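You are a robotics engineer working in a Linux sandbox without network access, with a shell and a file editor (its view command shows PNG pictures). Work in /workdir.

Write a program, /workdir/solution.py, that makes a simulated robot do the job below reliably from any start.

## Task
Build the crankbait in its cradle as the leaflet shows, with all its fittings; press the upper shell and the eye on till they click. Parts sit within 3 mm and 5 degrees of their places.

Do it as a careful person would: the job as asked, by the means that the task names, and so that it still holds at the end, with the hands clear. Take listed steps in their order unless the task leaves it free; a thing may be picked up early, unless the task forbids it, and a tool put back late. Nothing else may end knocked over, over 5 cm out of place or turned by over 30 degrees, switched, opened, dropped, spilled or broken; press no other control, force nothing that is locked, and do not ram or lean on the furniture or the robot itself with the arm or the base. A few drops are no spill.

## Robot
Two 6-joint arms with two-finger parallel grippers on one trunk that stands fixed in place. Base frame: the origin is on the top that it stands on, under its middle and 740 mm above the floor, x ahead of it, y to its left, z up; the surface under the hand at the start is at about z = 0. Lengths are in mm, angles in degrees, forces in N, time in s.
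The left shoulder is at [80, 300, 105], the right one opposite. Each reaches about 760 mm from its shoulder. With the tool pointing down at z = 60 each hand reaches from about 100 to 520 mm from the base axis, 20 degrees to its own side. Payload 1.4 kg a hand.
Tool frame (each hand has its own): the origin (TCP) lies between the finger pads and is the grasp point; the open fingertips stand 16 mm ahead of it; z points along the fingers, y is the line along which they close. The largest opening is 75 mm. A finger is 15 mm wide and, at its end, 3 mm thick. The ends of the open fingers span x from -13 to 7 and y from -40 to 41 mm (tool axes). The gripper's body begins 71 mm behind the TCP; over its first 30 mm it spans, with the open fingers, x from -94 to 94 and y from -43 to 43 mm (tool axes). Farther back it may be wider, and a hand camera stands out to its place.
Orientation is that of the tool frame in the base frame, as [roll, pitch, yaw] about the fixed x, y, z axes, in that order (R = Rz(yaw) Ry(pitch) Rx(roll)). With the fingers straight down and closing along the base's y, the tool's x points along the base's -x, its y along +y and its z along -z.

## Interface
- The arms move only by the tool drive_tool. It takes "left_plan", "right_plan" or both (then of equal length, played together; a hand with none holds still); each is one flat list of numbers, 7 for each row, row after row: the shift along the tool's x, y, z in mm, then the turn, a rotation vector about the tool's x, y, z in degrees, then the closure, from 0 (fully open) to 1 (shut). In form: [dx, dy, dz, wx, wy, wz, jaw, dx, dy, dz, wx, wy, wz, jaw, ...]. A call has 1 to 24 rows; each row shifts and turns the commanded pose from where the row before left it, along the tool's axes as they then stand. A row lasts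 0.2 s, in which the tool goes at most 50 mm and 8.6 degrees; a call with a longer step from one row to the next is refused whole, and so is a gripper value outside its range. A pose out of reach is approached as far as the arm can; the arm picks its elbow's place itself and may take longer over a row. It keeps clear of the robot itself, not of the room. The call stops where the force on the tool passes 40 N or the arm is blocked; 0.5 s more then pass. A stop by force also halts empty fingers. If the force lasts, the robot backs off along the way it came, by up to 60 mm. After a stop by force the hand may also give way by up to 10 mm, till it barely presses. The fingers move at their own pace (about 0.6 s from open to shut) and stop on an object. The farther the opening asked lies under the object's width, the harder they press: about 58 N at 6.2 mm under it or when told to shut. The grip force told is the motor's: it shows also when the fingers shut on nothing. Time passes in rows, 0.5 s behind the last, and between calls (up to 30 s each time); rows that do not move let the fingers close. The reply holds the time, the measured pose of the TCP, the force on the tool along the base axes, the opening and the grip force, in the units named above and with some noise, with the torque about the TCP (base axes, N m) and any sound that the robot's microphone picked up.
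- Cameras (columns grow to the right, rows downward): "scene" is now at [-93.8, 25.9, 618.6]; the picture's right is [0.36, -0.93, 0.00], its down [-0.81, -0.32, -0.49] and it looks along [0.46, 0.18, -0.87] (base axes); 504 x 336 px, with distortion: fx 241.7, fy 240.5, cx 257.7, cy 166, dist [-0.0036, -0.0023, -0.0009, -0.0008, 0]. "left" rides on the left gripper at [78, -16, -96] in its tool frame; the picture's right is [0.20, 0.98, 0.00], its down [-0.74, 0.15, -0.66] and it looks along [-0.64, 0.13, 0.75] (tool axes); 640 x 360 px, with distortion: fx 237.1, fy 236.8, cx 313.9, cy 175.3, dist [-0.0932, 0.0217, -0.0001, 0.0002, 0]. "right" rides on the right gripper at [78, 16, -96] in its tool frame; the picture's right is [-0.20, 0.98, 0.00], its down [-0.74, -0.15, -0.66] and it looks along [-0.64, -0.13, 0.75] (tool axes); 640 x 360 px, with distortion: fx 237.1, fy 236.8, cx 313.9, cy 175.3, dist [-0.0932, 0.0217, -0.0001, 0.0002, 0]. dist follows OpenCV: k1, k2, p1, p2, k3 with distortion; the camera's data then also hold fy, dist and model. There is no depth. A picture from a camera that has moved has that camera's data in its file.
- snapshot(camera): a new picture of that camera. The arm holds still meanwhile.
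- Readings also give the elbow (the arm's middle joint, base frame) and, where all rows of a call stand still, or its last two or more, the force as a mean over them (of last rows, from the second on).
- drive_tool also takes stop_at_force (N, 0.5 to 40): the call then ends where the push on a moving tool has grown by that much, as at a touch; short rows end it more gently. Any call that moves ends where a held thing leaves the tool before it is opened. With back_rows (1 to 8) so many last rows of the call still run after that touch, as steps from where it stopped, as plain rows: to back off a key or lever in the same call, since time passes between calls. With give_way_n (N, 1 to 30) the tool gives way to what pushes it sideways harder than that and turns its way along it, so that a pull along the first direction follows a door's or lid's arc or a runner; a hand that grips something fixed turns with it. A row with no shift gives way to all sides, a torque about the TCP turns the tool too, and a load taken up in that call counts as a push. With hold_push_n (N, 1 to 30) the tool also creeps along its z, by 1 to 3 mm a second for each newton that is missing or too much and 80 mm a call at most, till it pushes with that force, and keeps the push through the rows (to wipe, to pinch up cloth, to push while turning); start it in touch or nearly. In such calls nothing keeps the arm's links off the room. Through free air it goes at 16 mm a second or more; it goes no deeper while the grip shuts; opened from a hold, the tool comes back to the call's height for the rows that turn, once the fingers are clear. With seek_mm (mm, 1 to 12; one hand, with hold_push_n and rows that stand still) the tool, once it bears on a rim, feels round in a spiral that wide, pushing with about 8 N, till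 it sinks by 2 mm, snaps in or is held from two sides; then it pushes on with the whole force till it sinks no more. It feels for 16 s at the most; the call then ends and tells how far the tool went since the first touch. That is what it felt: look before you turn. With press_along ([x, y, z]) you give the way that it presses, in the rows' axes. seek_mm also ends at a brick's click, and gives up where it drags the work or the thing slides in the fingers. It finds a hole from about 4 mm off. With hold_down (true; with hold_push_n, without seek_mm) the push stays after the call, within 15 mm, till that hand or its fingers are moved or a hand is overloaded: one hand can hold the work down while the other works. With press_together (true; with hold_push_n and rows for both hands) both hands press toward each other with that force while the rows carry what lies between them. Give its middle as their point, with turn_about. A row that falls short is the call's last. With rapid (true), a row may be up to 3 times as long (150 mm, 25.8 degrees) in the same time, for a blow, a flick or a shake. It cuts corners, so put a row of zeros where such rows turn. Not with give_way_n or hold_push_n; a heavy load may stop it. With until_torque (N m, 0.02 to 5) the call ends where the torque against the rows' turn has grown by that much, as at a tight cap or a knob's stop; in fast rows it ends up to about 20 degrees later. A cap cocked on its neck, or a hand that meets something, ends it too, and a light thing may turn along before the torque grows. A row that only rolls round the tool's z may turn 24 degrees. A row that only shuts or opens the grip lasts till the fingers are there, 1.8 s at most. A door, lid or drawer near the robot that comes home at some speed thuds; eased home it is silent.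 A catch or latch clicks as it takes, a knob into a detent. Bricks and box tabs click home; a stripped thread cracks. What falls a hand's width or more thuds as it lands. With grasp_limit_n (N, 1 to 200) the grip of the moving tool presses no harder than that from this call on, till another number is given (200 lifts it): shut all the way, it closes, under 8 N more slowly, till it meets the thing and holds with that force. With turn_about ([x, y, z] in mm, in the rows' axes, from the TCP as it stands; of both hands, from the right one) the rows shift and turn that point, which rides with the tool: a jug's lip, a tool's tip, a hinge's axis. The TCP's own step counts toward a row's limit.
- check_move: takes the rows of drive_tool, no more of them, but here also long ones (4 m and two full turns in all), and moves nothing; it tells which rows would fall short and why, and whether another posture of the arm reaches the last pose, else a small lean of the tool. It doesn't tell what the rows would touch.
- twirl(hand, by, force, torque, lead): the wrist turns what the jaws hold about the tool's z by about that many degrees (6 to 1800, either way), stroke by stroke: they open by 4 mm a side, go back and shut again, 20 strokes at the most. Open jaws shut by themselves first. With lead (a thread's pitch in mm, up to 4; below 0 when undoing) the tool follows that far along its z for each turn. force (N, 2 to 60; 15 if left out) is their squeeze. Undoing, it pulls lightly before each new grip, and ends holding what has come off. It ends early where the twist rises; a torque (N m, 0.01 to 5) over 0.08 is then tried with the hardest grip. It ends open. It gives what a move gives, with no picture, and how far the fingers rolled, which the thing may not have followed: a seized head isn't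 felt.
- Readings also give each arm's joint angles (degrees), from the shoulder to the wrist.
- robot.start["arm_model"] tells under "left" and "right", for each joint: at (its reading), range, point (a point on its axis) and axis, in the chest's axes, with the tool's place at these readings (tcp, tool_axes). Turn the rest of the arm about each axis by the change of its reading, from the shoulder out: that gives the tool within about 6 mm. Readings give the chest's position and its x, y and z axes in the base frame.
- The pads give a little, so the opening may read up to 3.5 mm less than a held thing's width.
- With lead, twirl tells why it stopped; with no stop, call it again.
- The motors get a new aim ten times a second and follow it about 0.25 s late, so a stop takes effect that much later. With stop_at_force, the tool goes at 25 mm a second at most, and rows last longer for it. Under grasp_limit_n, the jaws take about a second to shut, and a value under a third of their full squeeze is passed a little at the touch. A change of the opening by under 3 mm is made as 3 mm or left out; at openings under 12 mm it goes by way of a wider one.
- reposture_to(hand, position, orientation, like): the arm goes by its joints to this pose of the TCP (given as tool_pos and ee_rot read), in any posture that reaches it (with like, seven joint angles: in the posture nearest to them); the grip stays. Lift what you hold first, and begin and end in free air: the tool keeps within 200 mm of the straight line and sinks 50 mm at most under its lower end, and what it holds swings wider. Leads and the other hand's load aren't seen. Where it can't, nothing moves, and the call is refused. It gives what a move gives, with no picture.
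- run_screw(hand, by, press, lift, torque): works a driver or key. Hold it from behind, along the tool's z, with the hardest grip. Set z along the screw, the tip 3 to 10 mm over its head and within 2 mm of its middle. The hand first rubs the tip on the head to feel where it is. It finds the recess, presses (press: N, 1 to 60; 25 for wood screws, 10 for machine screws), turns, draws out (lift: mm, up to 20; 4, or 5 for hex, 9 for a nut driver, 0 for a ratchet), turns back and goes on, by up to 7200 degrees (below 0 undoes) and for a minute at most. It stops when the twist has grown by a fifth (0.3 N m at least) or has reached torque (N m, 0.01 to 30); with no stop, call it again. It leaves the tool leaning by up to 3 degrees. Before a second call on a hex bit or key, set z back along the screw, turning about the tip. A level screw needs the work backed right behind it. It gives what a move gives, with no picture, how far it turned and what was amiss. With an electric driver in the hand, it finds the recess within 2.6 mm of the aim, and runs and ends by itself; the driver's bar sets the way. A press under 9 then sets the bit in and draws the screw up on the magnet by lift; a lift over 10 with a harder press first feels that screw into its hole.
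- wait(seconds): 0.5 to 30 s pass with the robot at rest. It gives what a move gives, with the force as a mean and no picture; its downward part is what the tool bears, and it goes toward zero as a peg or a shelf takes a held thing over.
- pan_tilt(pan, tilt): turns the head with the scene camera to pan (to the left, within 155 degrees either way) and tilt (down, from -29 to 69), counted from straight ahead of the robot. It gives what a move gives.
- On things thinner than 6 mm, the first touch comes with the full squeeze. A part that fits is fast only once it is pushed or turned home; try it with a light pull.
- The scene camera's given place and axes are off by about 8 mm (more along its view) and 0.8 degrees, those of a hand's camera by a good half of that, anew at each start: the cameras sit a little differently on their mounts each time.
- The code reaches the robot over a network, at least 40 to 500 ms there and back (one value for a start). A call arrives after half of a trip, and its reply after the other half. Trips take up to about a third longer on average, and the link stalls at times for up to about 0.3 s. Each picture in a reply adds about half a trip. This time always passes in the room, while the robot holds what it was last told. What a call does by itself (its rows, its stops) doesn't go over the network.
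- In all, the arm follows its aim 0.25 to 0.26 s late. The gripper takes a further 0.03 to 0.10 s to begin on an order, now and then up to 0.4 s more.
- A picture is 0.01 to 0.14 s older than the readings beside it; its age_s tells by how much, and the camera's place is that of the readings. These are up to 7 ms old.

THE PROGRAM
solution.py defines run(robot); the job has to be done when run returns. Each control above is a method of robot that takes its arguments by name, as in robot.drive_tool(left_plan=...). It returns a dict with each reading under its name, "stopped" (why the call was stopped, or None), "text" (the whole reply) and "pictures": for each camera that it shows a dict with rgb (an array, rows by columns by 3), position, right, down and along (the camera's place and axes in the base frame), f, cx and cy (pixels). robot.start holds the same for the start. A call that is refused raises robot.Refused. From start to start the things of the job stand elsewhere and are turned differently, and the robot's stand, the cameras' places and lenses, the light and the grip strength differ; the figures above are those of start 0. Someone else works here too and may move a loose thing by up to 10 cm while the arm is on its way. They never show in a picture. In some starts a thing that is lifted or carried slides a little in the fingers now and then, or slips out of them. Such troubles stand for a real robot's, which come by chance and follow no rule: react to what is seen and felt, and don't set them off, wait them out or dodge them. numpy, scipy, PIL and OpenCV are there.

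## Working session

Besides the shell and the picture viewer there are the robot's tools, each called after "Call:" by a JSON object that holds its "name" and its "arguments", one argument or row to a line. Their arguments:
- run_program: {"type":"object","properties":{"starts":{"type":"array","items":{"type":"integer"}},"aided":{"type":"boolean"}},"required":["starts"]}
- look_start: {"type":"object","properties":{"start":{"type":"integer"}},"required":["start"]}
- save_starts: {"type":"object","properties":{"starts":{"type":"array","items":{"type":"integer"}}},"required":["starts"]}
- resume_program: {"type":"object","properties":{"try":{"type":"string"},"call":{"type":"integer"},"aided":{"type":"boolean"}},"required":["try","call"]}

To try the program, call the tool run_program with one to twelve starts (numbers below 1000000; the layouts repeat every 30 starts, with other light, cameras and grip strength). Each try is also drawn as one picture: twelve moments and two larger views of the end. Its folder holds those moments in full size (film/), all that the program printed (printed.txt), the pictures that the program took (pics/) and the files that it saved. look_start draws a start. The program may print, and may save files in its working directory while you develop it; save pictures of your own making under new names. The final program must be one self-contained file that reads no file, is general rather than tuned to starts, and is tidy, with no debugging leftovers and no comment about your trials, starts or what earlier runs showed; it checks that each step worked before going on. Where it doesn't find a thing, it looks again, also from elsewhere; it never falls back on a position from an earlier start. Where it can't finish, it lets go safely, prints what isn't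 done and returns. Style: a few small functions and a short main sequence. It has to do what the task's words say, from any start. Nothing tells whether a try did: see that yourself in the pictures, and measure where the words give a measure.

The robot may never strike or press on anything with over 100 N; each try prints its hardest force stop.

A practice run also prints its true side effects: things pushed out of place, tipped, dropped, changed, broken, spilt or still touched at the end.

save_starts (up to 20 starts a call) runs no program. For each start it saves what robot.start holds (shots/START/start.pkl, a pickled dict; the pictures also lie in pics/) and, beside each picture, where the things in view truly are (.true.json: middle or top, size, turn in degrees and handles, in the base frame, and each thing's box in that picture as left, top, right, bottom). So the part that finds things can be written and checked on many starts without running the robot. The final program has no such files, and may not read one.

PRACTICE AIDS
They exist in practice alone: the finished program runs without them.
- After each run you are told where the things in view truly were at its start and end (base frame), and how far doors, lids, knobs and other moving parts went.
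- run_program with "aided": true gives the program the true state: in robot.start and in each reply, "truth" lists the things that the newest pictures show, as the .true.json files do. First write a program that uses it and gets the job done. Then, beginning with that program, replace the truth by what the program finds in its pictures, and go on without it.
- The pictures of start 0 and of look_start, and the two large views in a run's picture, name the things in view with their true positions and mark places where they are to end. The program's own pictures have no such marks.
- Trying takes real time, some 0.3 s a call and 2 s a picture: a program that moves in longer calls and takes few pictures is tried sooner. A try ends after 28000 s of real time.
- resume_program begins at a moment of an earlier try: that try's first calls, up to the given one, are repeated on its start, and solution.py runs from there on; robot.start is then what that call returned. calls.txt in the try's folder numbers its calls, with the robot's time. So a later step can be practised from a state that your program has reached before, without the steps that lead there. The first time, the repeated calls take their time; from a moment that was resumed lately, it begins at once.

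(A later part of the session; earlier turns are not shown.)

```bash
cd /workdir; cat src/d_fit.py src/e_arm.py src/f_parts.py
```

```text
# ---------------------------------------------------------------- fitting shapes to pictures

SURE = .45


class Picture:
    """A picture, where its camera stood, and what stands in the way in it."""

    def __init__(self, data, camera=None):
        self.rgb = data['rgb'].astype(np.float32)
        self.focal = np.array([data['f'], data.get('fy', data['f'])])
        self.centre = np.array([data['cx'], data['cy']])
        self.lens = np.array(data.get('dist', np.zeros(5)), float)
        self.size = np.array(self.rgb.shape[1::-1])
        told = frame([data['right'], data['down'], data['along']], data['position'])
        self.camera = told if camera is None else camera
        self.screens, self.above, self.filtered = [], None, {}
        logs = np.log(cv2.GaussianBlur(self.rgb, (0, 0), .7) + 8)
        self.hue = logs[..., ::2] - logs[..., 1:2]
        self.hue -= np.median(self.hue[within(self.hue, [(-.5, -.1), (-.4, .1)]) & (self.rgb[..., 1] > 40)], axis=0)
        self.hue[self.rgb[..., 1] > 238] = np.mean(BRASS, 1)

    def images(self, shape):
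        """The image to look for a shape's edges in, and the same in linear light.

        Steel is told by its hue alone, and brass gets its colour back where it glares.
        """
        kind = isinstance(shape, Steel), shape.colour is BRASS
        if kind not in self.filtered:
            image = self.rgb.copy()
            if isinstance(shape, Steel):
                image[:] = np.interp(self.hue[..., 1:], (0, .2), (180, 220))
            elif shape.colour is BRASS:
                image[..., 2] *= cv2.GaussianBlur(1 - grown(np.interp(image[..., 1], (225, 242), (0, 1)), 1), (0, 0), .7)
            self.filtered[kind] = image, (image / 255) ** 2.2
        return self.filtered[kind]

    def likeness(self, shape, T, shifts=np.zeros((1, 2))):
        """The share of a shape that has its colour, at each shift."""
        points = moved(T, shape.facing(T[2, :3]).inner)
        uv = self.pixels(points[self.shows(points, but=shape)])
        if shape.colour is None or len(uv) < 5:
            return np.ones(len(shifts))
        return within(sample(self.hue, uv[:, None] + shifts), shape.colour).mean(0)

    @property
    def eye(self):
        return self.camera[:3, 3]

    def pixels(self, points):
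        p = moved(inv(self.camera), points)
        depth = np.maximum(p[..., 2], 1e-3)
        x, y = np.clip(p[..., 0] / depth, -3, 3), np.clip(p[..., 1] / depth, -3, 3)
        k1, k2, p1, p2, _ = self.lens
        r = x * x + y * y
        grow = 1 + k1 * r + k2 * r * r
        return np.stack([x * grow + 2 * p1 * x * y + p2 * (r + 2 * x * x),
                         y * grow + 2 * p2 * x * y + p1 * (r + 2 * y * y)], -1) * self.focal + self.centre

    def rays(self, pixels):
        K = np.diag([*self.focal, 1.])
        K[:2, 2] = self.centre
        flat = cv2.undistortPointsIter(np.array(pixels, float).reshape(-1, 1, 2), K, self.lens,
                                       None, None, (3, 30, 1e-6))[:, 0]
        return unit(np.c_[flat, np.ones(len(flat))] @ self.camera[:3, :3].T)

    def on_level(self, pixels, z):
        rays = self.rays(pixels)
        return self.eye + rays * (z - self.eye[2]) / np.minimum(rays[:, 2:], -1e-3)

    def shows(self, points, but=None, border=4):
        """Which points are in the frame and behind none of the screens."""
        uv = self.pixels(points)
        seen = ((uv > border) & (uv < self.size - 1 - border)).all(1)
        for shape, T, margin in self.screens:
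            if shape is not but:
                seen &= ~shape.hides(moved(inv(T), self.eye), moved(inv(T), points), margin)
        return seen

    def edges(self, shape, T):
        """A shape's visible edges: their points on it, pixels, normals and tints."""
        points, ways, tints = shape.facing(T[2, :3]).edges(moved(inv(T), self.eye))
        k = self.shows(moved(T, points), but=shape)
        uv = self.pixels(moved(T, points[k]))
        way = unit(self.pixels(moved(T, points[k] + .1 * ways[k])) - uv)
        return points[k], uv, np.c_[-way[:, 1], way[:, 0]], tints[k]


def within(hue, colour):
    return ((hue > np.array(colour)[:, 0]) & (hue < np.array(colour)[:, 1])).all(-1)


def grown(image, radius):
    return cv2.dilate(image, cv2.getStructuringElement(cv2.MORPH_ELLIPSE, (2 * radius + 1,) * 2))


def sample(image, uv, how=cv2.INTER_LINEAR):
    uv = uv.astype(np.float32)
    return cv2.remap(image, uv[..., 0], uv[..., 1], how, borderMode=cv2.BORDER_REPLICATE)


def contrast(slope, tints):
    """The strength of colour slopes (edge, place, colour) of the kind that the tints ask."""
    wanted = np.einsum('ijk,ik->ij', slope, unit(tints))
    return np.where(tints.any(1)[:, None], wanted, norm(slope, axis=2))


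def find_edges(image, uv, normals, tints, reach):
    """How far along each normal the edge truly lies, and how much to trust that."""
    s = np.arange(-reach - 3, reach + 3.01, .25)
    line = uv[:, None] + s[:, None] * normals[:, None]
    aside = normals[:, None, ::-1] * [.6, -.6]
    light = sum(sample(image, line + k * aside, cv2.INTER_CUBIC) for k in (-1, 0, 1)) / 3
    shade = np.maximum(light, 1e-6) ** (1 / 2.2) * 255
    strength = contrast(4 * gaussian_filter1d(shade, 2, axis=1, order=1), tints)
    peak = (strength >= np.roll(strength, 1, 1)) & (strength >= np.roll(strength, -1, 1)) & (abs(s) <= reach)
    rank = np.sqrt(np.maximum(strength, 0)) * np.exp(-.7 * (s / reach) ** 2) * peak
    k, rows = rank.argmax(1), np.arange(len(uv))
    slope = gaussian_filter1d(light, 2, axis=1, order=1)
    inside = shade[rows, np.maximum(k - 8, 0)] + 10
    kind = np.where(tints.any(1)[:, None], tints / inside ** 1.2, slope[rows, k])
    slope = np.maximum(np.einsum('ijk,ik->ij', slope, kind), 0) + 1e-15
    offset = s[k]
    for _ in range(4):
        weight = slope * np.exp(-.5 * (s - offset[:, None]) ** 2)
        offset = weight @ s / weight.sum(1)
    trust = np.clip((strength[rows, k] - 2.5) / 8, 0, 1) * peak[rows, k] * (abs(offset - s[k]) < 1)
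    glare = ((shade.min(2) > 250) & (abs(s - offset[:, None]) < 2)).any(1)
    return offset, trust * np.where(glare, .3, 1)


class Fit:
    """A pose, the share of the edges that bear it out, and how well it is known."""

    def __init__(self, T, score=0., count=0, cov=None):
        self.T, self.score, self.count, self.cov = T, score, count, cov


def best(fits):
    return max(fits, key=lambda found: found.score, default=Fit(None))


def spread(*sigmas):
    return np.diag(np.square(np.array(sigmas, float)))


def upright(T, *sigmas):
    """A spread along the base's axes, told in the axes of a pose."""
    R = block_diag(T[:3, :3], T[:3, :3])
    return R.T @ spread(*sigmas) @ R


def fit(views, T, cov, reaches=(4, 3, 2, 1.5), prior=None):
    """Moves a pose till its shape's edges lie on those in the views (picture, shape).

    A seventh unknown takes up that all edges may seem a little too far out.
    """
    prior = T if prior is None else prior
    blur = views[0][1].blur
    firmness = np.linalg.inv(block_diag(cov, .15 ** 2 * blur ** 4))
    for reach in reaches:
        J, miss, trust = [np.zeros((0, 7))], [[]], [[]]
        for picture, shape in views:
            points, uv, normals, tints = picture.edges(shape, T)
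            if len(points):
                offset, weight = find_edges(picture.images(shape)[1], uv, normals, tints, reach + blur - 1)
                J.append(np.stack([((picture.pixels(moved(T @ step(d), points)) - uv) * normals).sum(1) / .01
                                   for d in .01 * np.eye(6)] + [np.ones(len(uv))], 1))
                miss.append(offset)
                trust.append(weight)
        J, miss, trust = np.vstack(J), np.concatenate(miss), np.concatenate(trust)
        off, change = np.r_[unstep(inv(prior) @ T), 0], np.zeros(7)
        for width in blur * np.geomspace(reach, max(.3, reach / 5), 5):
            weight = trust / (1 + ((miss - J @ change) / width) ** 2) ** 2 / (.4 * blur ** 2) ** 2
            H = J.T @ (weight[:, None] * J) + firmness
            change = np.linalg.solve(H, J.T @ (weight * miss) - firmness @ off)
        T = T @ step(change[:6])
    agree = np.minimum(1, 2 * trust) * np.exp(-((miss - J @ change) / (.8 * blur)) ** 4)
    colour = min(1, 6 / blur ** 2 * views[0][0].likeness(views[0][1], T)[0])
    return Fit(T, colour * agree.sum() / max(len(agree), 15), len(agree), np.linalg.inv(H)[:6, :6])


def slide(picture, shape, T, reach):
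    """The best shift of a shape across the picture, up to a reach in pixels: (score, pose)."""
    points, uv, normals, tints = picture.edges(shape, T)
    if len(points) < 10:
        return 0., T
    k = np.linspace(0, len(points) - 1, min(len(points), 120)).astype(int)
    uv, normals, tints = uv[k], normals[k], tints[k]
    stride = 1 if reach < 16 else 2
    s = np.arange(-reach, reach + 1, stride)
    shifts = np.stack(np.meshgrid(s, s), -1).reshape(-1, 2)
    soft = cv2.GaussianBlur(picture.images(shape)[0], (0, 0), .5 + .6 * stride)
    spots = uv[:, None] + shifts
    slope = (sample(soft, spots + normals[:, None]) - sample(soft, spots - normals[:, None])) / 2
    score = np.tanh(contrast(slope, tints) / 7).mean(0) - .05 * (shifts ** 2).sum(1) / reach ** 2
    score += .8 * np.minimum(picture.likeness(shape, T, shifts), .25)
    a, b = picture.rays([uv.mean(0), uv.mean(0) + shifts[score.argmax()]])
    return score.max(), at(*picture.eye) @ turn(*np.degrees(np.cross(a, b))) @ at(*-picture.eye) @ T


def locate(picture, shape, guesses, cov, reach=12, keep=3):
    """The best fit of a shape near any of the guessed poses, with a spread in its own axes or sigmas in the base's."""
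    slid = sorted(((*slide(picture, shape, T, reach), T) for T in guesses), key=lambda s: -s[0])
    fits = [fit([(picture, shape)], T, cov if np.ndim(cov) == 2 else upright(guess, *cov), (6, 4, 3, 2, 1.5), guess)
            for _, T, guess in slid[:keep]]
    return best(fits)



# ---------------------------------------------------------------- the arms

DOWN = turn(y=180)
JOINTS = [0, 1, 3, 4, 5, 6]
SLACK = np.array([.25, .7, .6, .5, .5, .5])
WIGGLE = np.outer([*np.linspace(2.1, .9, 10) * (-1) ** np.arange(10), 0], [.3, .7, -.55, .5, .55, .5])


def hand(x, y, z, yaw=0., lean=0.):
    """A tool pose with the fingers down, leaning toward the heading yaw."""
    return at(x, y, z, yaw) @ turn(y=-lean) @ DOWN


class Errors:
    """A Kalman filter for the gap between the arms' readings and the truth.

    For each arm it holds the joints' zeros and sag, the base's and the tool's
    offset, and a drift that holds only near the last posture. For each landmark
    it holds x, y and yaw.
    """
    ARM = np.array([1, 1.5, 1.5, 2.5, 2, 1.5, 0, 1, 1.5, 3, 3, 0, 3, 3, 3, .5, .7, .05,
                    1, 1, 2, .5, .5, .5, .7, .7, .7, .2, .2, .2])

    def __init__(self):
        self.x, self.cov = np.zeros(0), np.zeros((0, 0))

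    def add(self, values, sigmas):
        self.x, self.cov = np.r_[self.x, values], block_diag(self.cov, spread(*sigmas))
        return np.arange(len(self.x) - len(values), len(self.x))

    def fade(self, slots, kept, sigmas):
        scale = np.ones(len(self.x))
        scale[slots] = kept
        self.x, self.cov = self.x * scale, self.cov * np.outer(scale, scale)
        self.cov[slots, slots] += (1 - kept ** 2) * sigmas ** 2

    def learn(self, miss, slots, noise):
        """Takes in that miss(), which depends on these slots, should be zero, unless that is too unlikely."""
        def miss_at(x):
            self.x = x
            return miss()

        old, J = self.x, np.zeros((6, len(self.x)))
        now = miss_at(old)
        J[:, slots] = np.array([miss_at(old + d) - now for d in .01 * np.eye(len(old))[slots]]).T / .01
        firmness = np.linalg.inv(J @ self.cov @ J.T + noise)
        gain, x = self.cov @ J.T @ firmness, old
        for _ in range(3):
            surprise = miss_at(x) + J @ (old - x)
            x = old - gain @ surprise
        likely = surprise @ firmness @ surprise < 80
        self.x, self.cov = (x, self.cov - gain @ J @ self.cov) if likely else (old, self.cov)
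        return likely


class Mark:
    """The place of a landmark, kept in the filter."""

    def __init__(self, errors, T, thing):
        self.errors, self.thing, self.slots = errors, thing, errors.add([*T[:2, 3], yaw_of(T)], [20, 20, 8])

    @property
    def T(self):
        x, y, yaw = self.errors.x[self.slots]
        return at(x, y, 0, yaw)


class Linkage:
    """An arm's joints. Angles and poses may come in stacks."""

    def __init__(self, model, chest):
        self.rest, self.range, axes, points = (np.array(model[k], float)[JOINTS] for k in ('at', 'range', 'axis', 'point'))
        self.axes, self.points = unit(axes), points + chest
        self.tool = frame(model['tool_axes'], np.add(model['tcp'], chest))
        self.twists = np.zeros((6, 4, 4))
        self.twists[:, :3, :3] = np.cross(np.eye(3), self.axes[:, None])
        self.twists[:, :3, 3] = np.cross(self.points, self.axes)
        base, shoulder, elbow, hinge, swivel, roll = self.points
        wrist = roll + self.axes[5] * ((swivel - roll) @ self.axes[5])
        self.wrist = inv(self.tool) @ [*wrist, 1]
        self.shoulder = (shoulder - base)[2] + 1j * norm((shoulder - base)[:2])
        self.senses = np.sign(self.axes[range(6), [2, 1, 1, 1, 0, 2]])
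        self.lengths = norm(elbow - shoulder), norm(hinge - elbow), norm(wrist - hinge)

    def chain(self, q):
        """The tool's pose, and each joint's axis and place."""
        a = np.radians(q - self.rest)[..., None, None]
        links = np.eye(4) + np.sin(a) * self.twists + (1 - np.cos(a)) * (self.twists @ self.twists)
        for j in range(1, 6):
            links[..., j, :, :] = links[..., j - 1, :, :] @ links[..., j, :, :]
        axes, points = ((links[..., :3, :3] @ v[..., None])[..., 0] for v in (self.axes, self.points))
        return links[..., 5, :, :] @ self.tool, axes, points + links[..., :3, 3]

    def pose(self, q, errors=None):
        """The tool's pose as it reads or, given the arm's errors, as it truly is."""
        T, axes, points = self.chain(q)
        if errors is None:
            return T
        lever = np.cross(axes, (T @ [-30, 0, -110, 1])[..., None, :3] - points)[..., 2] / 300
        bent = self.chain(q + errors[:6] + errors[6:12] * lever)[0]
        return step(errors[12:18]) @ bent @ step(errors[18:24] + errors[24:])

    def bends(self, T):
        """The angles between the links for a pose, by the plain geometry of the arm."""
        wrist = (T @ self.wrist)[..., :3] - self.points[0]
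        heading = np.arctan2(wrist[..., 1], wrist[..., 0])
        x, y, z = ((T[..., 0, k] + 1j * T[..., 1, k]) * np.exp(-1j * heading) for k in range(3))
        pitch = np.arctan2(-z.real, -T[..., 2, 2])
        upper, fore, drop = self.lengths
        reach = wrist[..., 2] + 1j * norm(wrist[..., :2], axis=-1) - self.shoulder + drop * np.exp(1j * pitch)
        elbow = np.arccos(np.clip((abs(reach) ** 2 - upper ** 2 - fore ** 2) / (2 * upper * fore), -1, 1))
        lift = np.angle(reach / (upper + fore * np.exp(1j * elbow)))
        swivel, roll = np.arctan2(z.imag, np.hypot(z.real, T[..., 2, 2])), np.arctan2(-x.imag, y.imag)
        return self.senses * np.degrees(np.stack([heading, lift, elbow, pitch - lift - elbow, swivel, roll], -1))

    def solve(self, T, errors=None, rounds=5):
        """The angles for a pose, and the room that they have."""
        zero, aim = self.rest - self.bends(self.tool), T
        for _ in range(rounds):
            aim = aim @ np.linalg.solve(self.pose(zero + self.bends(aim), errors), T)
        q = zero + self.bends(aim)
        return q, self.room(q, aim)

    def room(self, q, T):
        """How many degrees a posture keeps from the limits, a stretched elbow and the robot itself."""
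        base = self.points[0]
        wrist, grip, camera = ((T @ point)[..., :3] for point in (self.wrist, [-28, 0, -37, 1], [64, 0, -131, 1]))
        clear = [norm((wrist - base)[..., :2], axis=-1) / 2 - 22, norm(grip[..., :2], axis=-1) - 110,
                 norm(grip - base + 18 * UP, axis=-1) - 152, norm(camera - base - 64 * UP, axis=-1) - 93,
                 norm(camera[..., :2], axis=-1) - 55, q[..., 2] - 25]
        return np.minimum(np.minimum(q - self.range[:, 0], self.range[:, 1] - q).min(-1), np.min(clear, 0) / 2)


class Arm:
    """One arm, steered in its joints: q is where they read, aim where they are told to go."""

    def __init__(self, robot, side, errors):
        self.robot, self.side, self.errors = robot, side, errors
        self.links = Linkage(robot.start['arm_model'][side], robot.start['chest position'])
        self.slots = errors.add(0 * Errors.ARM, Errors.ARM)
        self.read(robot.start)
        self.aim, self.seen_at, self.trim, self.jaw, self.load = self.q, self.q, np.zeros(6), 0., None
        self.mount = inv(self.links.pose(self.q)) @ Picture(robot.start['pictures'][side]).camera
        self.told_mount, self.parked, self.clicks, self.gripping, self.snags = self.mount, False, 0, 0., []

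    def read(self, reply):
        T = at(*reply[self.side + '_tool_pos'])
        T[:3, :3] = Rotation.from_euler('xyz', reply[self.side + '_ee_rot'], degrees=True).as_matrix()
        self.q = self.links.solve(T)[0]
        self.opening, self.push = reply[self.side + '_opening'], reply[self.side + '_contact_force'][2]

    def pose(self, q):
        return self.links.pose(q, self.errors.x[self.slots])

    @property
    def T(self):
        return self.pose(self.q)

    def solve(self, T, rounds=4):
        return self.links.solve(T, self.errors.x[self.slots], rounds)

    def rows(self, path):
        """Rows that take the aim through these angles; steps that are too long are halved."""
        path = np.vstack([self.aim, *path])
        while True:
            poses = self.links.pose(path)
            rows = np.array([[*unstep(inv(a) @ b), self.jaw] for a, b in zip(poses, poses[1:])])
            long = np.nonzero((norm(rows[:, :3], axis=1) > 45) | (norm(rows[:, 3:6], axis=1) > 8.3))[0]
            if not len(long):
                return rows
            path = np.insert(path, long + 1, (path[long] + path[long + 1]) / 2, axis=0)

    def play(self, path, **options):
        """Runs the joints through these angles; false if the arm was stopped."""
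        path = np.clip(np.array(path) - self.trim, *(self.links.range + (.3, -.3)).T)
        rows, self.parked = self.rows(path), False
        for k in range(0, len(rows), 24):
            try:
                reply = self.robot.drive_tool(**{self.side + '_plan': rows[k:k + 24].ravel().tolist()}, **options)
            except self.robot.Refused as refusal:
                self.aim = self.q
                raise Trouble(f'a move was refused ({refusal})') from refusal
            self.read(reply)
            self.clicks += 'click' in reply['text']
            halted = reply['stopped'] or 'out of reach' in reply['text']
            self.aim = self.q if halted or 'hold_push_n' in options else path[-1]
            if self.load and self.opening < self.gripping / 2:
                raise Trouble(f'the {self.load.name} slipped out')
            if halted:
                return False
        return True

    def line(self, T, pace=12):
        """Angles along the straight way to a pose."""
        start = self.T
        way = unstep(inv(start) @ T)
        count = int(max(norm(way[:3]) / pace, norm(way[3:]) / 5)) + 1
        path, room = self.solve(np.array([start @ step(way * (k + 1) / count) for k in range(count)]))
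        if room[-1] < -1.5:
            raise Trouble(f'the {self.side} arm does not reach there')
        return path

    def lead(self, path):
        """A path with each joint led by as much as its friction holds it back."""
        return path + SLACK * np.clip((path - np.vstack([self.q, path[:-1]])) * len(path) / .1, -1, 1)

    def move(self, T, pace=12):
        path = self.line(T, pace)
        return self.play([*self.lead(path), self.lead(path)[-1], path[-1]])

    def settle(self, T, free=True):
        """Goes to a pose exactly: a dying wiggle of all joints gets past their friction."""
        for _ in range(3):
            path = self.line(T)
            self.play([*self.lead(path), *(path[-1] + WIGGLE * self.links.senses)])
            miss = np.clip(self.q - path[-1], -1.5, 1.5) * free
            self.trim = self.trim + miss * np.where(abs(miss) > .45, .8, .3)
            if abs(miss).max() < .55:
                break

    def set_jaws(self, opening, force=200):
        self.jaw = float(np.clip(1 - opening / 75, 0, 1))
        self.play([self.aim + self.trim], grasp_limit_n=force)

    def snapshot(self):
        picture = Picture(self.robot.snapshot(camera=self.side)['pictures'][self.side])
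        picture.arm = self
        picture.q = self.q = self.links.solve(picture.camera @ inv(self.told_mount))[0]
        self.errors.fade(self.slots[24:], .8 * np.exp(-norm(self.q - self.seen_at) / 25), Errors.ARM[24:])
        self.seen_at = self.q
        return picture


# ---------------------------------------------------------------- the parts and the ways to hold them

PAD = np.array([(7, -30), (7, 16), (-4.5, 16), (-47, -30)])


class Grip:
    """A tool pose in a part's frame, and the part's width between the pads."""

    def __init__(self, T, width, cost=0.):
        self.T, self.width, self.cost = T, width, cost


def pinch(x, y, z, low, yaw, lean):
    """The tool pose with the pads on a point and the fingertips no lower than low."""
    corners = moved(hand(0, 0, 0, 0, lean), np.insert(PAD, 1, 0, axis=1))
    lowest = corners[:, 2].argmin()
    height = corners[:, 2] - corners[lowest, 2]
    near = np.interp(z - low, height[lowest::-1], corners[lowest::-1, 0])
    far = np.interp(z - low, height[lowest:], corners[lowest:, 0])
    return at(x, y, low, yaw) @ hand(-min((near + far) / 2, near + 8), 0, -corners[lowest, 2], 0, lean)


def pinches(width, yaws, *holds):
    """Grips at every lean for each hold (x, y, z, low, cost)."""
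    return [Grip(pinch(*hold, yaw, lean), width, cost) for *hold, cost in holds for yaw in yaws
            for lean in range(-30, 41, 10)]


def shell_grips(z, *depths):
    return [grip for x in (-15, -30, 0, -45, 18)
            for grip in pinches(2 * half_width(x) + 1, (0, 180), *[(x, 0, z, low, cost + abs(x + 15) / 10)
                                                                   for low, cost in depths])]


def slug_grips(width):
    return [Grip(hand(0, 0, z, 0, lean) @ at(-1.25, 0, -13.5), width, cost)
            for z, leans, cost in [(15, range(-65, 66, 5), 0), (17.5, range(-65, 66, 5), 1), (14, (-110, -90, 90, 110), 4)]
            for lean in leans]


class Thing:
    """Something on the table. Its pose T, once known, may ride on an arm, a mark or another thing."""

    def __init__(self, name, shape):
        self.name, self.whole, self.host, self.anchor, self.offset, self.seen = name, shape, None, None, None, False
        self.slug, self.shell = shape in (WEIGHT, RATTLE), shape in (LOWER, UPPER)
        self.round, self.small = self.slug or shape is EYE, np.ptp(shape.corners[:, 0]) < 100

    @property
    def shape(self):
        if isinstance(self.anchor, Arm):
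            return self.whole
        return self.whole.sunk if self.host and self.anchor is self.host else self.whole.loose

    @property
    def known(self):
        return self.offset is not None

    @property
    def middle(self):
        return moved(self.T, self.shape.middle)

    @property
    def T(self):
        return self.offset if self.anchor is None else self.anchor.T @ self.offset

    def forget(self):
        self.anchor = self.offset = None

    def put(self, T, anchor=None):
        self.anchor, self.offset = anchor, T if anchor is None else inv(anchor.T) @ T


class Part(Thing):
    """A thing that goes to a seat on its host; it starts to engage at a depth over that seat."""

    def __init__(self, name, shape, host, seat, depth, grips, on_board=None):
        super().__init__(name, shape)
        self.host, self.seat, self.depth, self.grips, self.on_board = host, seat, depth, grips, on_board
        self.foot, self.placed, self.flat = shape.corners[:, 2].min(), False, False
        self.rise = 3 if self.slug else 2 if shape is EYE else 0
        self.shiny = shape.colour in (GREY, BRASS)
        self.corner = {HANGER: ((8, 3), (1, 1), (-10, 6)), FIN: ((0, 6.5), (-1, 1), (-6, -10))}.get(shape)
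        self.spots = [(0, 0), (-45, 0), (50, 0)] if shape is UPPER else [(0, 0)] if shape is EYE else []

    @property
    def goal(self):
        return self.host.T @ self.seat

    def twins(self, T):
        """The poses that look the same as this one."""
        turns = [turn(z=yaw) for yaw in range(0, 360, 15)] if self.round else [at()]
        flips = [at(), at(z=20) @ turn(x=180)] if self.slug else [at()]
        return np.array([T @ flip @ spin for flip in flips for spin in turns])


def leaflet(cradle):
    """The parts in the order in which they go in."""
    lower = Part('lower shell', LOWER, cradle, at(z=24), 8, shell_grips(-3, (-8.5, 0), (-5, 3)))
    upper = Part('upper shell', UPPER, lower, at(), 10, shell_grips(6, (1.8, 0), (4.5, 3)))
    slugs = [Part(f'{name} {k % 2 + 1}', shape, lower, at(x, y, -10.5), 10.5, slug_grips(2 * radius - 1.2))
             for k, ((x, y, radius), (name, shape)) in
             enumerate(zip(POCKETS, 2 * [('weight', WEIGHT)] + 2 * [('rattle', RATTLE)]))]
    by_ring = pinches(12.2, (90, -90), (0, -18.5, 1.5, -2.5, 0), (0, -20, 1.5, -2.5, 1), (0, -18.5, 1.5, -.6, 2),
                      (0, -18.5, 1.5, .3, 4))
    hangers = [Part(f'hanger {k + 1}', HANGER, lower, at(x, y, -3), 3, by_ring, at(-66 + 50 * k, -52, 22.3))
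               for k, (x, y) in enumerate(RECESSES)]
    by_blade = pinches(44, (0, 180), (52, 0, 1.5, -2.5, 0), (52, 0, 1.5, -.6, 2), (52, 0, 1.5, .3, 4))
    return [lower, *slugs, *hangers,
            Part('lip', LIP, lower, SLIT @ at(1.2), 11, pinches(2.8, (0, 180), (14, 0, 7, 2, 0), (29, 0, 4, -4, 1)), at(-75, 6, 26)),
            Part('fin', FIN, lower, at(65, 0, -3), 3, by_blade, at(21, -60, 22)),
            upper,
            Part('eye', EYE, upper, at(*SOCKET, 10), 4, pinches(12, [0], (0, 0, 5.5, 2.8, 0)), at(45, 10, 18))]
```

```bash
cd /workdir; cat src/g_bench.py src/h_plan.py src/i_find.py
```

```text
# ---------------------------------------------------------------- what is known of the table

CORNER, CELLS = np.array([-150, -750]), np.array([900, 1600])


def cells(points):
    k = np.clip((points[..., :2] - CORNER + .5).astype(int), 0, CELLS - 1)
    return k[..., 0], k[..., 1]


def heap(heights, solid):
    """Raises a height map to the top of a convex solid."""
    faces = np.unique(ConvexHull(solid).equations.round(5), axis=0)
    (x0, y0, _), (x1, y1, _) = np.floor(solid.min(0)), np.ceil(solid.max(0))
    grid = np.mgrid[x0:x1 + 1, y0:y1 + 1].reshape(2, -1).T
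    meet = (.5 - grid @ faces[:, :2].T - faces[:, 3]) / (faces[:, 2] + 1e-7)
    top, bottom = meet[:, faces[:, 2] >= 0].min(1), meet[:, faces[:, 2] < 0].max(1)
    k = cells(grid[top > bottom])
    heights[k] = np.maximum(heights[k], top[top > bottom] - .5)


class Bench:
    """The arms, and the things on the table as far as they are known."""

    def __init__(self, robot):
        self.robot, self.errors = robot, Errors()
        self.arms = [Arm(robot, side, self.errors) for side in ('left', 'right')]
        self.cradle, self.board = Thing('cradle', CRADLE), Thing('board', BOARD)
        self.parts = leaflet(self.cradle)
        self.things = [self.cradle, self.board, *self.parts]
        self.clutter = self.boards = self.table = None
        self.pictures, self.explained = [], False

    def known(self):
        return [thing for thing in self.things if thing.known]

    def solid(self, things=None, but=None):
        """A height map of these things, or of all that are known to lie on the table."""
        heights = np.full(CELLS, -1, np.float32)
        for thing in self.things if things is None else things:
            if thing.known and thing is not but and thing.anchor not in self.arms:
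                for solid in thing.shape.solids + thing.shape.supports:
                    heap(heights, moved(thing.T, solid))
        return heights

    def ground(self, but=None):
        """Two height maps: what a hand must not touch, and what it had better keep off."""
        heights = self.solid(but=but)
        return np.maximum([grown(heights, 1), grown(heights, 5) + 3], self.clutter)

    def floor(self, part):
        """A height map of what a part may lie on."""
        heights = self.solid([self.cradle, self.board, self.parts[0]], part)
        return np.maximum(heights, 12 * self.boards.repeat(2, 0).repeat(2, 1))

    def mark(self, thing, T):
        """Makes a level thing a landmark."""
        thing.anchor, thing.offset = Mark(self.errors, T, thing), at(z=T[2, 3])

    def stage(self, picture, arm):
        """Tells a picture where its camera truly stood, and what may hide things in it."""
        picture.camera = arm.T @ arm.mount
        picture.screens = [(shape(a.opening), a.T, margin) for a in self.arms if not a.parked or a is arm
                           for shape, margin in [(fingers, 1), (palm, 3)]]
        picture.screens += [(thing.shape, thing.T, -1 if thing.shape in (LOWER, UPPER) else .5) for thing in self.known()]

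    def sight(self, arm, picture, thing):
        """Learns from how a landmark shows; false if it does not show."""
        self.errors.cov[thing.anchor.slots, thing.anchor.slots] += (.05, .05, .02) if thing in self.parts else .005
        if norm(thing.T[:3, 3] - picture.eye) > 520 or len(picture.edges(thing.shape, thing.T)[0]) < 70:
            return False
        loose = spread(10, 10, 10, 4, 4, 4)
        found = locate(picture, thing.shape, [thing.T], loose, 6)
        if found.score < .6:
            found = locate(picture, thing.shape, [thing.T @ turn(z=yaw) for yaw in range(-8, 9, 2)], loose, 36)
        if found.score < .55 or found.count < 60:
            return False
        shown = inv(found.T) @ picture.camera
        return self.errors.learn(lambda: unstep(shown @ inv(arm.T @ arm.mount) @ thing.T),
                                 np.r_[arm.slots, thing.anchor.slots],
                                 3 * found.cov + spread(.1, .1, .1, .1, .1, .05))

    def look(self, arm):
        """Takes a picture with a hand's camera and sets the arm's errors by the landmarks in it."""
        picture = arm.snapshot()
        for thing in self.things:
            if isinstance(thing.anchor, Mark) and thing.anchor.thing is thing:
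                self.stage(picture, arm)
                thing.seen = self.sight(arm, picture, thing)
        self.stage(picture, arm)
        return picture


# ---------------------------------------------------------------- planning

GAP, HOVER = 6, 36
PARKED = np.array([-20, -45, 115, 80, 90, 0])


def hand_cloud():
    """Points on the hand with its fingers shut, and the way that each goes as they open."""
    finger = [(x, y, z) for z in (16, 13, 10, 6, 2, -3, -9, -16, -23, -30, -38)
              for x in np.linspace(7, np.interp(z, [-46, -30, -9, 16], [-70, -47, -27, -4.5]), 5)
              for y in np.linspace(0, GAP + np.interp(z, [-46, -30, -9, 16], [30, 16.2, 7.7, 2.8]), 3)]
    body = [*itertools.product(np.linspace(-90, 7, 9), np.linspace(-52, 52, 9), [-46]),
            *itertools.product((62, 78, 94), (-32, 0, 32), (-80, -112)),
            *np.vstack([level(circle(-44, 0, 42, 8), z) for z in (-100, -150, -200, -250)])]
    return (np.vstack([finger, np.multiply(finger, (1, -1, 1)), body]),
            np.repeat([(0, .5, 0), (0, -.5, 0), (0, 0, 0)], [len(finger), len(finger), len(body)], axis=0))


HAND, SPREAD = hand_cloud()


def sunk(maps, tools, clouds):
    """How deep the points that ride on each tool pose lie under each height map."""
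    points = clouds @ tools[:, :3, :3].swapaxes(1, 2) + tools[:, None, :3, 3]
    k = cells(points)
    return [(heights[k] - points[..., 2]).max(1) for heights in maps]


def effort(arm, tools, widths, ground, hover=HOVER):
    """How awkward each tool pose is; infinite where it cannot be had."""
    shape, widths = tools.shape[:-2], np.broadcast_to(widths, tools.shape[:-2]).ravel()
    tools = tools.reshape(-1, 4, 4)
    cost = np.full(len(tools), np.inf)
    likely = np.nonzero((arm.links.solve(tools, rounds=0)[1] > -8) & (tools[:, 2, 2] < -.5))[0]
    for k in np.array_split(likely, len(likely) // 1000 + 1):
        q, room = arm.solve(tools[k], 2)
        room = np.minimum(room - 2.5, arm.solve(at(z=hover) @ tools[k], 2)[1]) if hover else room - 2.5
        hard, soft = sunk(ground, tools[k], HAND + widths[k, None, None] * SPREAD)
        steep = np.maximum(-tools[k, 2, :3] @ unit(np.array([-78, 0, 112])), .2)
        cost[k] = np.where((room > 0) & (hard < .1), np.minimum(1 / steep ** 2 - 1, 7) + 4 * (1 + tools[k, 2, 2])
                           + np.maximum(8 - room, 0) / 3 + np.maximum(soft, 0) / 4, np.inf)
        cost[k] += sum(np.maximum(0, 6 - norm(q - snag, axis=1) / 5) for snag in arm.snags)
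    return cost.reshape(shape)


def free_stops(part, ground):
    """Poses for a part on the bare mat (spot, yaw), and how tight a place each is."""
    room = cv2.distanceTransform((ground[1] < 3).astype(np.uint8), cv2.DIST_L2, 5)
    spots = np.mgrid[130:460:30, -330:460:30].reshape(2, -1).T
    spots = spots[np.argsort(norm(spots - (200, 0), axis=1))]
    stops = np.array([at(*spot, -part.foot) for spot in spots])[:, None] @ [turn(z=yaw) for yaw in range(0, 360, 15)]
    corners = np.vstack(part.shape.solids)
    body = np.vstack([corners, (corners + corners.mean(0)) / 2])
    room = room[cells(body @ stops[..., :3, :3].swapaxes(-1, -2) + stops[..., None, :3, 3])].min(-1)
    good = np.nonzero(room.max(1) > 12)[0][:36]
    return stops[good], np.where(room > 8, np.maximum(30 - room, 0) / 4, np.inf)[good]


def route(bench, part, aside=False):
    """A part's next move, to its seat or to a stop on the mat: arm, grip, pose to take, pose to leave, is it the seat."""
    ground, holder = bench.ground(part), part.anchor if part.anchor in bench.arms else None
    grips = part.grips + ([Grip(inv(part.offset), holder.opening)] if holder else [])
    G, widths, extra = (np.array([getattr(grip, key) for grip in grips]) for key in ('T', 'width', 'cost'))

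    def table(poses, wanted):
        cost = np.full(poses.shape[:-2] + wanted.shape, np.inf)
        for a, (arm, k) in enumerate(zip(bench.arms, wanted)):
            cost[..., a, k] = effort(arm, poses[..., None, :, :] @ G[k], widths[k], ground) + extra[k] / 2
        return cost

    every = np.ones((2, len(grips)), bool)
    starts, ends = part.twins(part.T), part.twins(at(z=part.rise) @ part.goal)
    take, give = table(starts, every & (not holder)), table(ends, every)
    if holder:
        take[0, bench.arms.index(holder), -1] = 0
    total = take.min(0) + give + 1000 * aside
    seats, bother = len(ends), 20 if part.shape is LIP else 7 if part.slug else 12
    if total.min() > bother + 2:
        stops, tight = free_stops(part, ground)
        onward = (table(stops, np.isfinite(give.min(0))) + give.min(0)).min((2, 3))
        onward = onward.min(1, keepdims=True) if part.round else onward
        onward = np.minimum(onward, 40 + norm(stops[..., :3, 3] - part.goal[:3, 3], axis=-1) / 20) + tight
        for tilt in (0, -8, 8, -16, 16, 90) if part.slug and (holder or abs(part.T[2, 2]) < .8) else (0,):
            if (tilt / 10) ** 2 + bother > total.min():
                break
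            leave = at(z=part.foot - moved(turn(y=tilt), part.shape.corners)[:, 2].min()) @ stops @ turn(y=tilt)
            cost = take.min(0) + table(at(z=2) @ leave, np.isfinite(take.min(0))) + onward[..., None, None]
            total = np.concatenate([total, cost.reshape(-1, *every.shape) + bother + (tilt / 10) ** 2])
            ends = np.concatenate([ends, leave.reshape(-1, 4, 4)])
    if not np.isfinite(total.min()):
        raise Trouble(f'no hand can move the {part.name}')
    end, a, g = np.unravel_index(total.argmin(), total.shape)
    return bench.arms[a], grips[g], starts[take[:, a, g].argmin()], ends[end], end < seats


def swing(bench, arm, goal):
    """Takes an arm to joint angles, over what stands on the table."""
    cloud = HAND + arm.opening * SPREAD
    if arm.load:
        cloud = np.vstack([cloud, *(moved(arm.load.offset, solid) for solid in arm.load.shape.solids)])
    start, ground = arm.aim + arm.trim, bench.ground()[1:]
    s = np.linspace(0, 1, 41)[:, None]
    bump, options = np.minimum(1, 6 * np.minimum(s, 1 - s)), []
    for lift in (0, 3, 6, 10, 15, 22, 30, 40):
        path = start + (goal - start) * (np.clip(1.25 * s - .125, 0, 1) if lift else s) - bump * [0, lift, 0, 0, 0, 0]
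        path[:, 1] = np.maximum(path[:, 1], min(-50, start[1], goal[1]))
        poses = arm.pose(path)
        away = np.minimum(*(norm(poses[:, :2, 3] - end[:2, 3], axis=1) for end in poses[[0, -1]]))
        depth = sunk(ground, poses, cloud)[0] + np.minimum(8 + away / 2, 30)
        cramp = np.maximum(-arm.links.room(path, poses), 0).sum()
        options.append((np.maximum(depth, 0).sum() + 100 * cramp + lift, lift, path, poses))
    _, _, path, poses = min(options, key=lambda option: option[:2])
    hops = np.array([unstep(inv(a) @ b) for a, b in zip(poses, poses[1:])])
    rows = np.r_[0, np.cumsum(np.maximum(norm(hops[:, :3], axis=1) / 38, norm(hops[:, 3:], axis=1) / 7.5) + 1e-6)]
    marks = np.linspace(0, rows[-1], int(rows[-1]) + 2)[1:]
    if not arm.play(np.array([np.interp(marks, rows, angles) for angles in path.T]).T):
        raise Trouble(f'the {arm.side} arm was stopped on its way')


def park(bench, arm):
    if not arm.parked:
        swing(bench, arm, PARKED)
        arm.parked = True


def travel(bench, arm, T):
    """Takes a hand to a pose in free air, with the other one out of the way."""
    park(bench, bench.arms[arm is bench.arms[0]])
    swing(bench, arm, arm.solve(T)[0])


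def view(bench, point, distance, arms=None, shun=None):
    """Looks at a point from about a distance, if told so from another side than that of an earlier eye."""
    ground, options = [bench.ground()[1] + margin for margin in (10, 50)], []
    turned = np.array([hand(0, 0, 0, yaw, lean) for yaw in range(0, 360, 15) for lean in range(-30, 56, 5)])
    for arm, farther, aside in itertools.product(arms or bench.arms, (1, .85, 1.25), (0, -.55, .55)):
        cameras, tools = turned @ arm.mount, turned.copy()
        rays = cameras[:, :3, :3] @ unit(np.array([aside, -.35, 1]))
        tools[:, :3, 3] = point - farther * distance * rays - cameras[:, :3, 3]
        cost = effort(arm, tools, 75, ground, 0) + 3 * arm.parked + 8 * abs(farther - 1) + 3 * abs(aside)
        cost += abs(arm.links.solve(tools, rounds=0)[0] - arm.q).max(1) / 100 + 6 * (1 + rays[:, 2])
        if shun is not None:
            cost += 12 * np.maximum(0, 1 - norm(rays - unit(point - shun), axis=1) / .6)
        options.append((cost.min(), arm, tools[cost.argmin()]))
    cost, arm, T = min(options, key=lambda option: option[0])
    if not np.isfinite(cost):
        raise Trouble('no hand camera can look there')
    travel(bench, arm, T)
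    return bench.look(arm)


# ---------------------------------------------------------------- finding the things

GRID = np.stack(np.mgrid[-150:750:2, -750:850:2], -1)
WORK = ((GRID > (110, -560)) & (GRID < (570, 620))).all(-1)


def from_above(picture):
    """The hues that a picture shows at the boards' height, over the grid; NaN where it shows none."""
    if picture.above is None:
        hue, points = picture.hue.copy(), np.dstack([GRID, np.full(WORK.shape, 12)])
        for shape, T, _ in picture.screens[:2]:
            for solid in shape.solids:
                cv2.fillConvexPoly(hue, cv2.convexHull(picture.pixels(moved(T, solid)).astype(np.int32)), (np.nan,) * 2)
        hue[[0, -1]] = hue[:, [0, -1]] = np.nan
        picture.above = sample(hue, picture.pixels(points))
        picture.above[norm(points - picture.eye, axis=2) > 560] = np.nan
    return picture.above


def depth_in(mask):
    return 2 * np.minimum(cv2.distanceTransform(mask.astype(np.uint8), cv2.DIST_L2, 5), 1000)


def chart(bench):
    """Maps the clutter, once as it must be kept off and once with room to spare.

    All that is neither mat nor known rises steeply, the leaflet leans back from
    its long foot, and a wall may stand where the mat ends.
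    """
    hues = np.array([from_above(picture) for picture in bench.pictures]).reshape(-1, *GRID.shape)
    mat, wood = within(hues, MAT).any(0), within(hues, WOOD).any(0)
    bench.explained = bench.explained | (grown(bench.solid()[::2, ::2], 6) > 0)
    odd = ~(mat | wood | bench.explained)
    heights = np.minimum(3 * depth_in(odd), np.where(np.isnan(hues[..., 0]).all(0), 70, 130))
    foot = (cv2.blur(np.float32(odd), (61, 3)) > .8) & (GRID[..., 0] > 410)
    leaflet = cv2.dilate(np.uint8(np.maximum.accumulate(foot)), np.ones((5, 81)))
    bench.boards = grown(depth_in(wood & ~mat), 1) > 3
    rails = 18 * (bench.boards & (bench.solid([bench.board])[::2, ::2] < 0))
    heights = np.max([heights, rails, np.minimum(5.5 * np.cumsum(leaflet, 0), 380)], 0)
    wall = 10 * (GRID[0, mat.sum(0) > 60, 1].min(initial=-450) - GRID[..., 1])
    clutter = [np.maximum(.8 * heights - 20, wall + 400), np.maximum(heights, wall + 1050)]
    bench.clutter = np.float32(clutter).repeat(2, 1).repeat(2, 2)


def sharp(picture):
    return np.isfinite(from_above(picture)[..., 0]) & (norm(GRID - picture.eye[:2], axis=2) < 270)


def survey(bench, zone, pictures=()):
    """Looks from above at every spot of a zone that the pictures lack, and gives the new ones as they come."""
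    unseen = zone & ~np.any([sharp(picture) for picture in pictures], axis=0)
    for arm in sorted(bench.arms, key=lambda arm: arm.parked):
        while (gaps := depth_in(unseen) * (GRID[..., 1] * arm.links.points[0, 1] > -5000)).max() > 14:
            point = GRID[np.unravel_index(gaps.argmax(), gaps.shape)]
            unseen &= norm(GRID - point, axis=2) > 40
            with contextlib.suppress(Trouble):
                picture = view(bench, np.r_[point, 0], 300, [arm])
                unseen &= ~sharp(picture)
                yield picture


def stencils(shape, yaw):
    """Two filters that average over a shape's outline from above, and over a band around it."""
    solids = [moved(turn(z=yaw), solid - shape.middle)[:, 1::-1] / 2 for solid in shape.solids + shape.supports]
    half = int(abs(np.vstack(solids)).max()) + 9
    inside = np.zeros((2 * half + 1,) * 2, np.float32)
    for solid in solids:
        cv2.fillConvexPoly(inside, cv2.convexHull((solid + half + .5).astype(np.int32)), 1)
    around = grown(inside, 8) - grown(inside, 4)
    return inside / inside.sum(), around / around.sum()


def clues(bench, thing, pictures):
    """Where the pictures show a patch of a thing's colour and size on bare ground: points and yaws, best first."""
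    others = [other for other in bench.parts if other is not thing and not (other.placed and other.shell)]
    allowed = WORK & (grown(bench.solid(others)[::2, ::2], 2) < 0)
    cradle = (bench.solid([bench.cradle], thing)[::2, ::2] > 0) & (thing.shape.colour is not GREY)
    like, bare, total = np.zeros((3, *WORK.shape), np.float32)
    for picture in pictures:
        hue = from_above(picture)
        weight = np.isfinite(hue[..., 0]) / (((GRID - picture.eye[:2]) ** 2).sum(2) / 200 ** 2 + 1) ** 2
        patch = within(hue, thing.shape.colour)
        like += weight * patch
        bare += weight * ((within(hue, MAT) | within(hue, WOOD) | cradle) & ~patch)
        total += weight
    like, bare = like / (total + .01), (bare + .005) / (total + .01)
    yaws = [0] if thing.round else range(0, 180, 15)
    answers = np.array([cv2.filter2D(like, -1, inside) * cv2.filter2D(bare, -1, around) ** (4 if thing.small else 2)
                        for yaw in yaws for inside, around in [stencils(thing.shape, yaw)]])
    best = cv2.GaussianBlur(answers.max(0), (0, 0), 1)
    peaks = np.argwhere((best > .03) & (best == cv2.dilate(best, np.ones((9 if thing.small else 41,) * 2))) & allowed)
    return [(np.r_[GRID[i, j], 12], yaws[answers[:, i, j].argmax()]) for i, j in sorted(peaks, key=lambda k: -best[tuple(k)])]


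def stances(thing, yaw):
    """The ways in which a thing may lie at about a yaw, in one list for each side that it may rest on."""
    if thing.round:
        return [[at()], [turn(z=yaw) @ turn(y=90) for yaw in range(0, 180, 30)]]
    sides = [[(0, 0), (14, 0), (-14, 0), (0, 7), (0, -7)]] if thing.shell else [[(0, 0)], [(90, 0)]][:1 + (thing.shape is LIP)]
    return [[turn(z=yaw + quarter + off) @ turn(*tilt) for quarter in range(0, 360, 90 if thing.shape is BOARD else 180)
             for off in (-6, 0, 6) for tilt in tilts] for tilts in sides]


def lying(thing, stance, floor, eye, point):
    """A thing's pose when it lies in a stance on the floor, behind a point as seen from an eye."""
    T = stance @ at(*-thing.shape.middle)
    rise = -moved(T, thing.shape.corners)[:, 2].min()
    for z in np.arange(26., -1, -2):
        middle = eye + (point - eye) * (z + rise - eye[2]) / (point[2] - eye[2])
        if floor[cells(middle)] > z - 1.5:
            break
    return at(*middle) @ T


def match(bench, thing, pictures, point, yaw):
    """The fits of a thing about a point, in the two pictures that show it best, unless another part is known there."""
    floor = bench.floor(thing) if isinstance(thing, Part) else np.zeros(CELLS)
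    outline = moved(at(*point, yaw), 1.2 * (thing.shape.corners - thing.shape.middle))
    pictures = sorted(pictures, key=lambda picture: -picture.shows(outline).mean() ** 3 / norm(point - picture.eye))
    sigmas, reach = ((8, 8, 6, 3, 3, 12), 14) if thing.small else ((15, 15, 10, 8, 8, 8), 16)
    fits = [locate(picture, thing.shape, [lying(thing, stance, floor, picture.eye, point) for stance in side], sigmas, reach)
            for picture in pictures[:2] for side in stances(thing, yaw)]
    others = [other.middle for other in bench.parts if other.known and other.small and other is not thing]
    return [found for found in fits if found.score > SURE
            and not (thing.small and any(norm(moved(found.T, thing.shape.middle) - other) < 9 for other in others))]


def spot(bench, thing, pictures, tries=2):
    """The fits of a thing anywhere in the pictures."""
    return [found for clue in clues(bench, thing, pictures)[:tries] for found in match(bench, thing, pictures, *clue)]


def sightings(bench, part, picture):
    """The poses that a picture allows for a part: near the one it had or, if it is loose, elsewhere."""
    fits = [locate(picture, part.shape, [part.T], (5, 5, 5, 6, 6, 8), 16)]
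    if part.anchor is not part.host and best(fits).score < .9:
        fits += match(bench, part, [picture], part.middle, yaw_of(part.T))
        if best(fits).score < .62:
            fits += spot(bench, part, [picture])
    return [found for found in fits if found.score > max(SURE, best(fits).score - .25)]


def confirm(picture, part, first):
    """How well a picture from another side bears out a fit."""
    cov = 2 * first.cov + spread(.7, .7, .7, .5, .5, .5)
    found = locate(picture, part.shape, [first.T], cov, 20 if part.small else 12)
    change = unstep(inv(first.T) @ found.T)
    found.score = np.sqrt(found.score * first.score) - change @ np.linalg.solve(cov, change) / 500
    return found


def examine(bench, part):
    """Fixes a part's pose from two sides; false if it is not in sight there."""
    eye, fits = None, []
    for count in range(4):
        picture = view(bench, part.middle, 150 if part.small else 210, shun=eye)
        found = best(confirm(picture, part, first) for first in fits)
        if found.score > (.65 if part.slug else .5):
            part.put(found.T, part.anchor)
            return True
        eye, aim, fits = picture.eye, part.middle, sightings(bench, part, picture)
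        if fits:
            part.put(best(fits).T, part.anchor)
            fits = fits if norm(part.middle - aim) < 50 else []
        elif count:
            break
    return False


def candidates(bench, part):
    """Poses in which to look for a part: the one it had, then those that a new survey shows."""
    if part.anchor is part.host:
        yield part.T
        part.put(part.goal, bench.table)
    if part.known:
        yield part.T
    part.forget()
    pictures = list(survey(bench, WORK))
    fits = [best(match(bench, part, pictures, *clue)) for clue in clues(bench, part, pictures)[:6]]
    yield from [found.T for found in sorted(fits, key=lambda found: -found.score)[:3] if found.score]


def find(bench, part):
    """Makes sure where a part lies, and how."""
    for T in candidates(bench, part):
        part.put(T, part.anchor or bench.table)
        if examine(bench, part):
            return chart(bench)
    for other in bench.parts:
        if other.whole is part.whole and not other.placed:
            other.forget()
    raise Trouble(f'the {part.name} is not to be found')


def level_off(bench, part):
    """If a part seems to rest flat on something, takes that to be exactly so."""
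    part.put(part.T, bench.table)
    T, middle, floor = part.T, part.middle, bench.floor(part)
    axis = T[:3, abs(T[2, :3]).argmax()]
    askew = np.degrees(np.cross(axis * np.sign(axis[2]), UP))
    T = at(*middle) @ turn(*askew) @ at(*-middle) @ T
    foot = moved(T, part.shape.corners)[:, 2].min()
    under = np.r_[0, np.maximum(floor[cells(middle + level(circle(0, 0, 12, 12), 0))] - .3, 0).round()]
    rest = under[abs(under - foot).argmin()]
    part.flat = norm(askew) < (9 if part.round else 3) and abs(rest - foot) < (6 if part.slug else 3.5) and not part.shell
    if part.flat:
        part.put(at(z=rest - foot) @ T, part.anchor)


def landmark(bench, thing, pictures):
    """Looks for the cradle or the board in the pictures, and marks it if a closer look bears it out."""
    for clue in clues(bench, thing, pictures)[:2]:
        found = best(match(bench, thing, pictures, *clue))
        if found.score > .6:
            picture = view(bench, moved(found.T, thing.shape.middle), 250)
            found = best(spot(bench, thing, [picture]))
            if found.score > .75 and (thing is bench.cradle or locate(picture, RINGS, [found.T], [1] * 6, 1).score > .6):
                bench.mark(thing, at(*found.T[:2, 3], 0, yaw_of(found.T)))
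                bench.stage(picture, picture.arm)
                return bench.sight(picture.arm, picture, thing)
    return False


def find_cradle(bench):
    bench.cradle.forget()
    middle = WORK & (abs(GRID[..., 1]) < 200) & (abs(GRID[..., 0] - 330) < 80)
    for picture in itertools.chain(survey(bench, middle), survey(bench, WORK)):
        if landmark(bench, bench.cradle, [picture]):
            return
    raise Trouble('the cradle is not to be found')


def take_stock(bench):
    """Learns the arms' errors at the cradle, then where everything lies."""
    chart(bench)
    find_cradle(bench)
    bench.table, pictures = bench.cradle.anchor, bench.pictures
    for arm in sorted(bench.arms, key=lambda arm: arm.parked):
        for distance in (300, 220, 170):
            pictures.append(view(bench, bench.cradle.middle, distance, [arm], pictures[-1].eye if pictures else None))
            chart(bench)
    for picture in survey(bench, WORK, pictures):
        pictures.append(picture)
        chart(bench)
    if landmark(bench, bench.board, pictures):
        for part in bench.parts:
            if part.on_board is not None:
                part.anchor, part.offset, part.flat = bench.board.anchor, part.on_board, True
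    for picture in pictures:
        picture.camera, picture.above = picture.arm.pose(picture.q) @ picture.arm.mount, None
    for part in sorted(bench.parts, key=lambda part: part.small):
        if not part.known and (found := best(spot(bench, part, pictures, 3 if part.small else 1))).score:
            part.put(found.T, bench.table)
    chart(bench)
```

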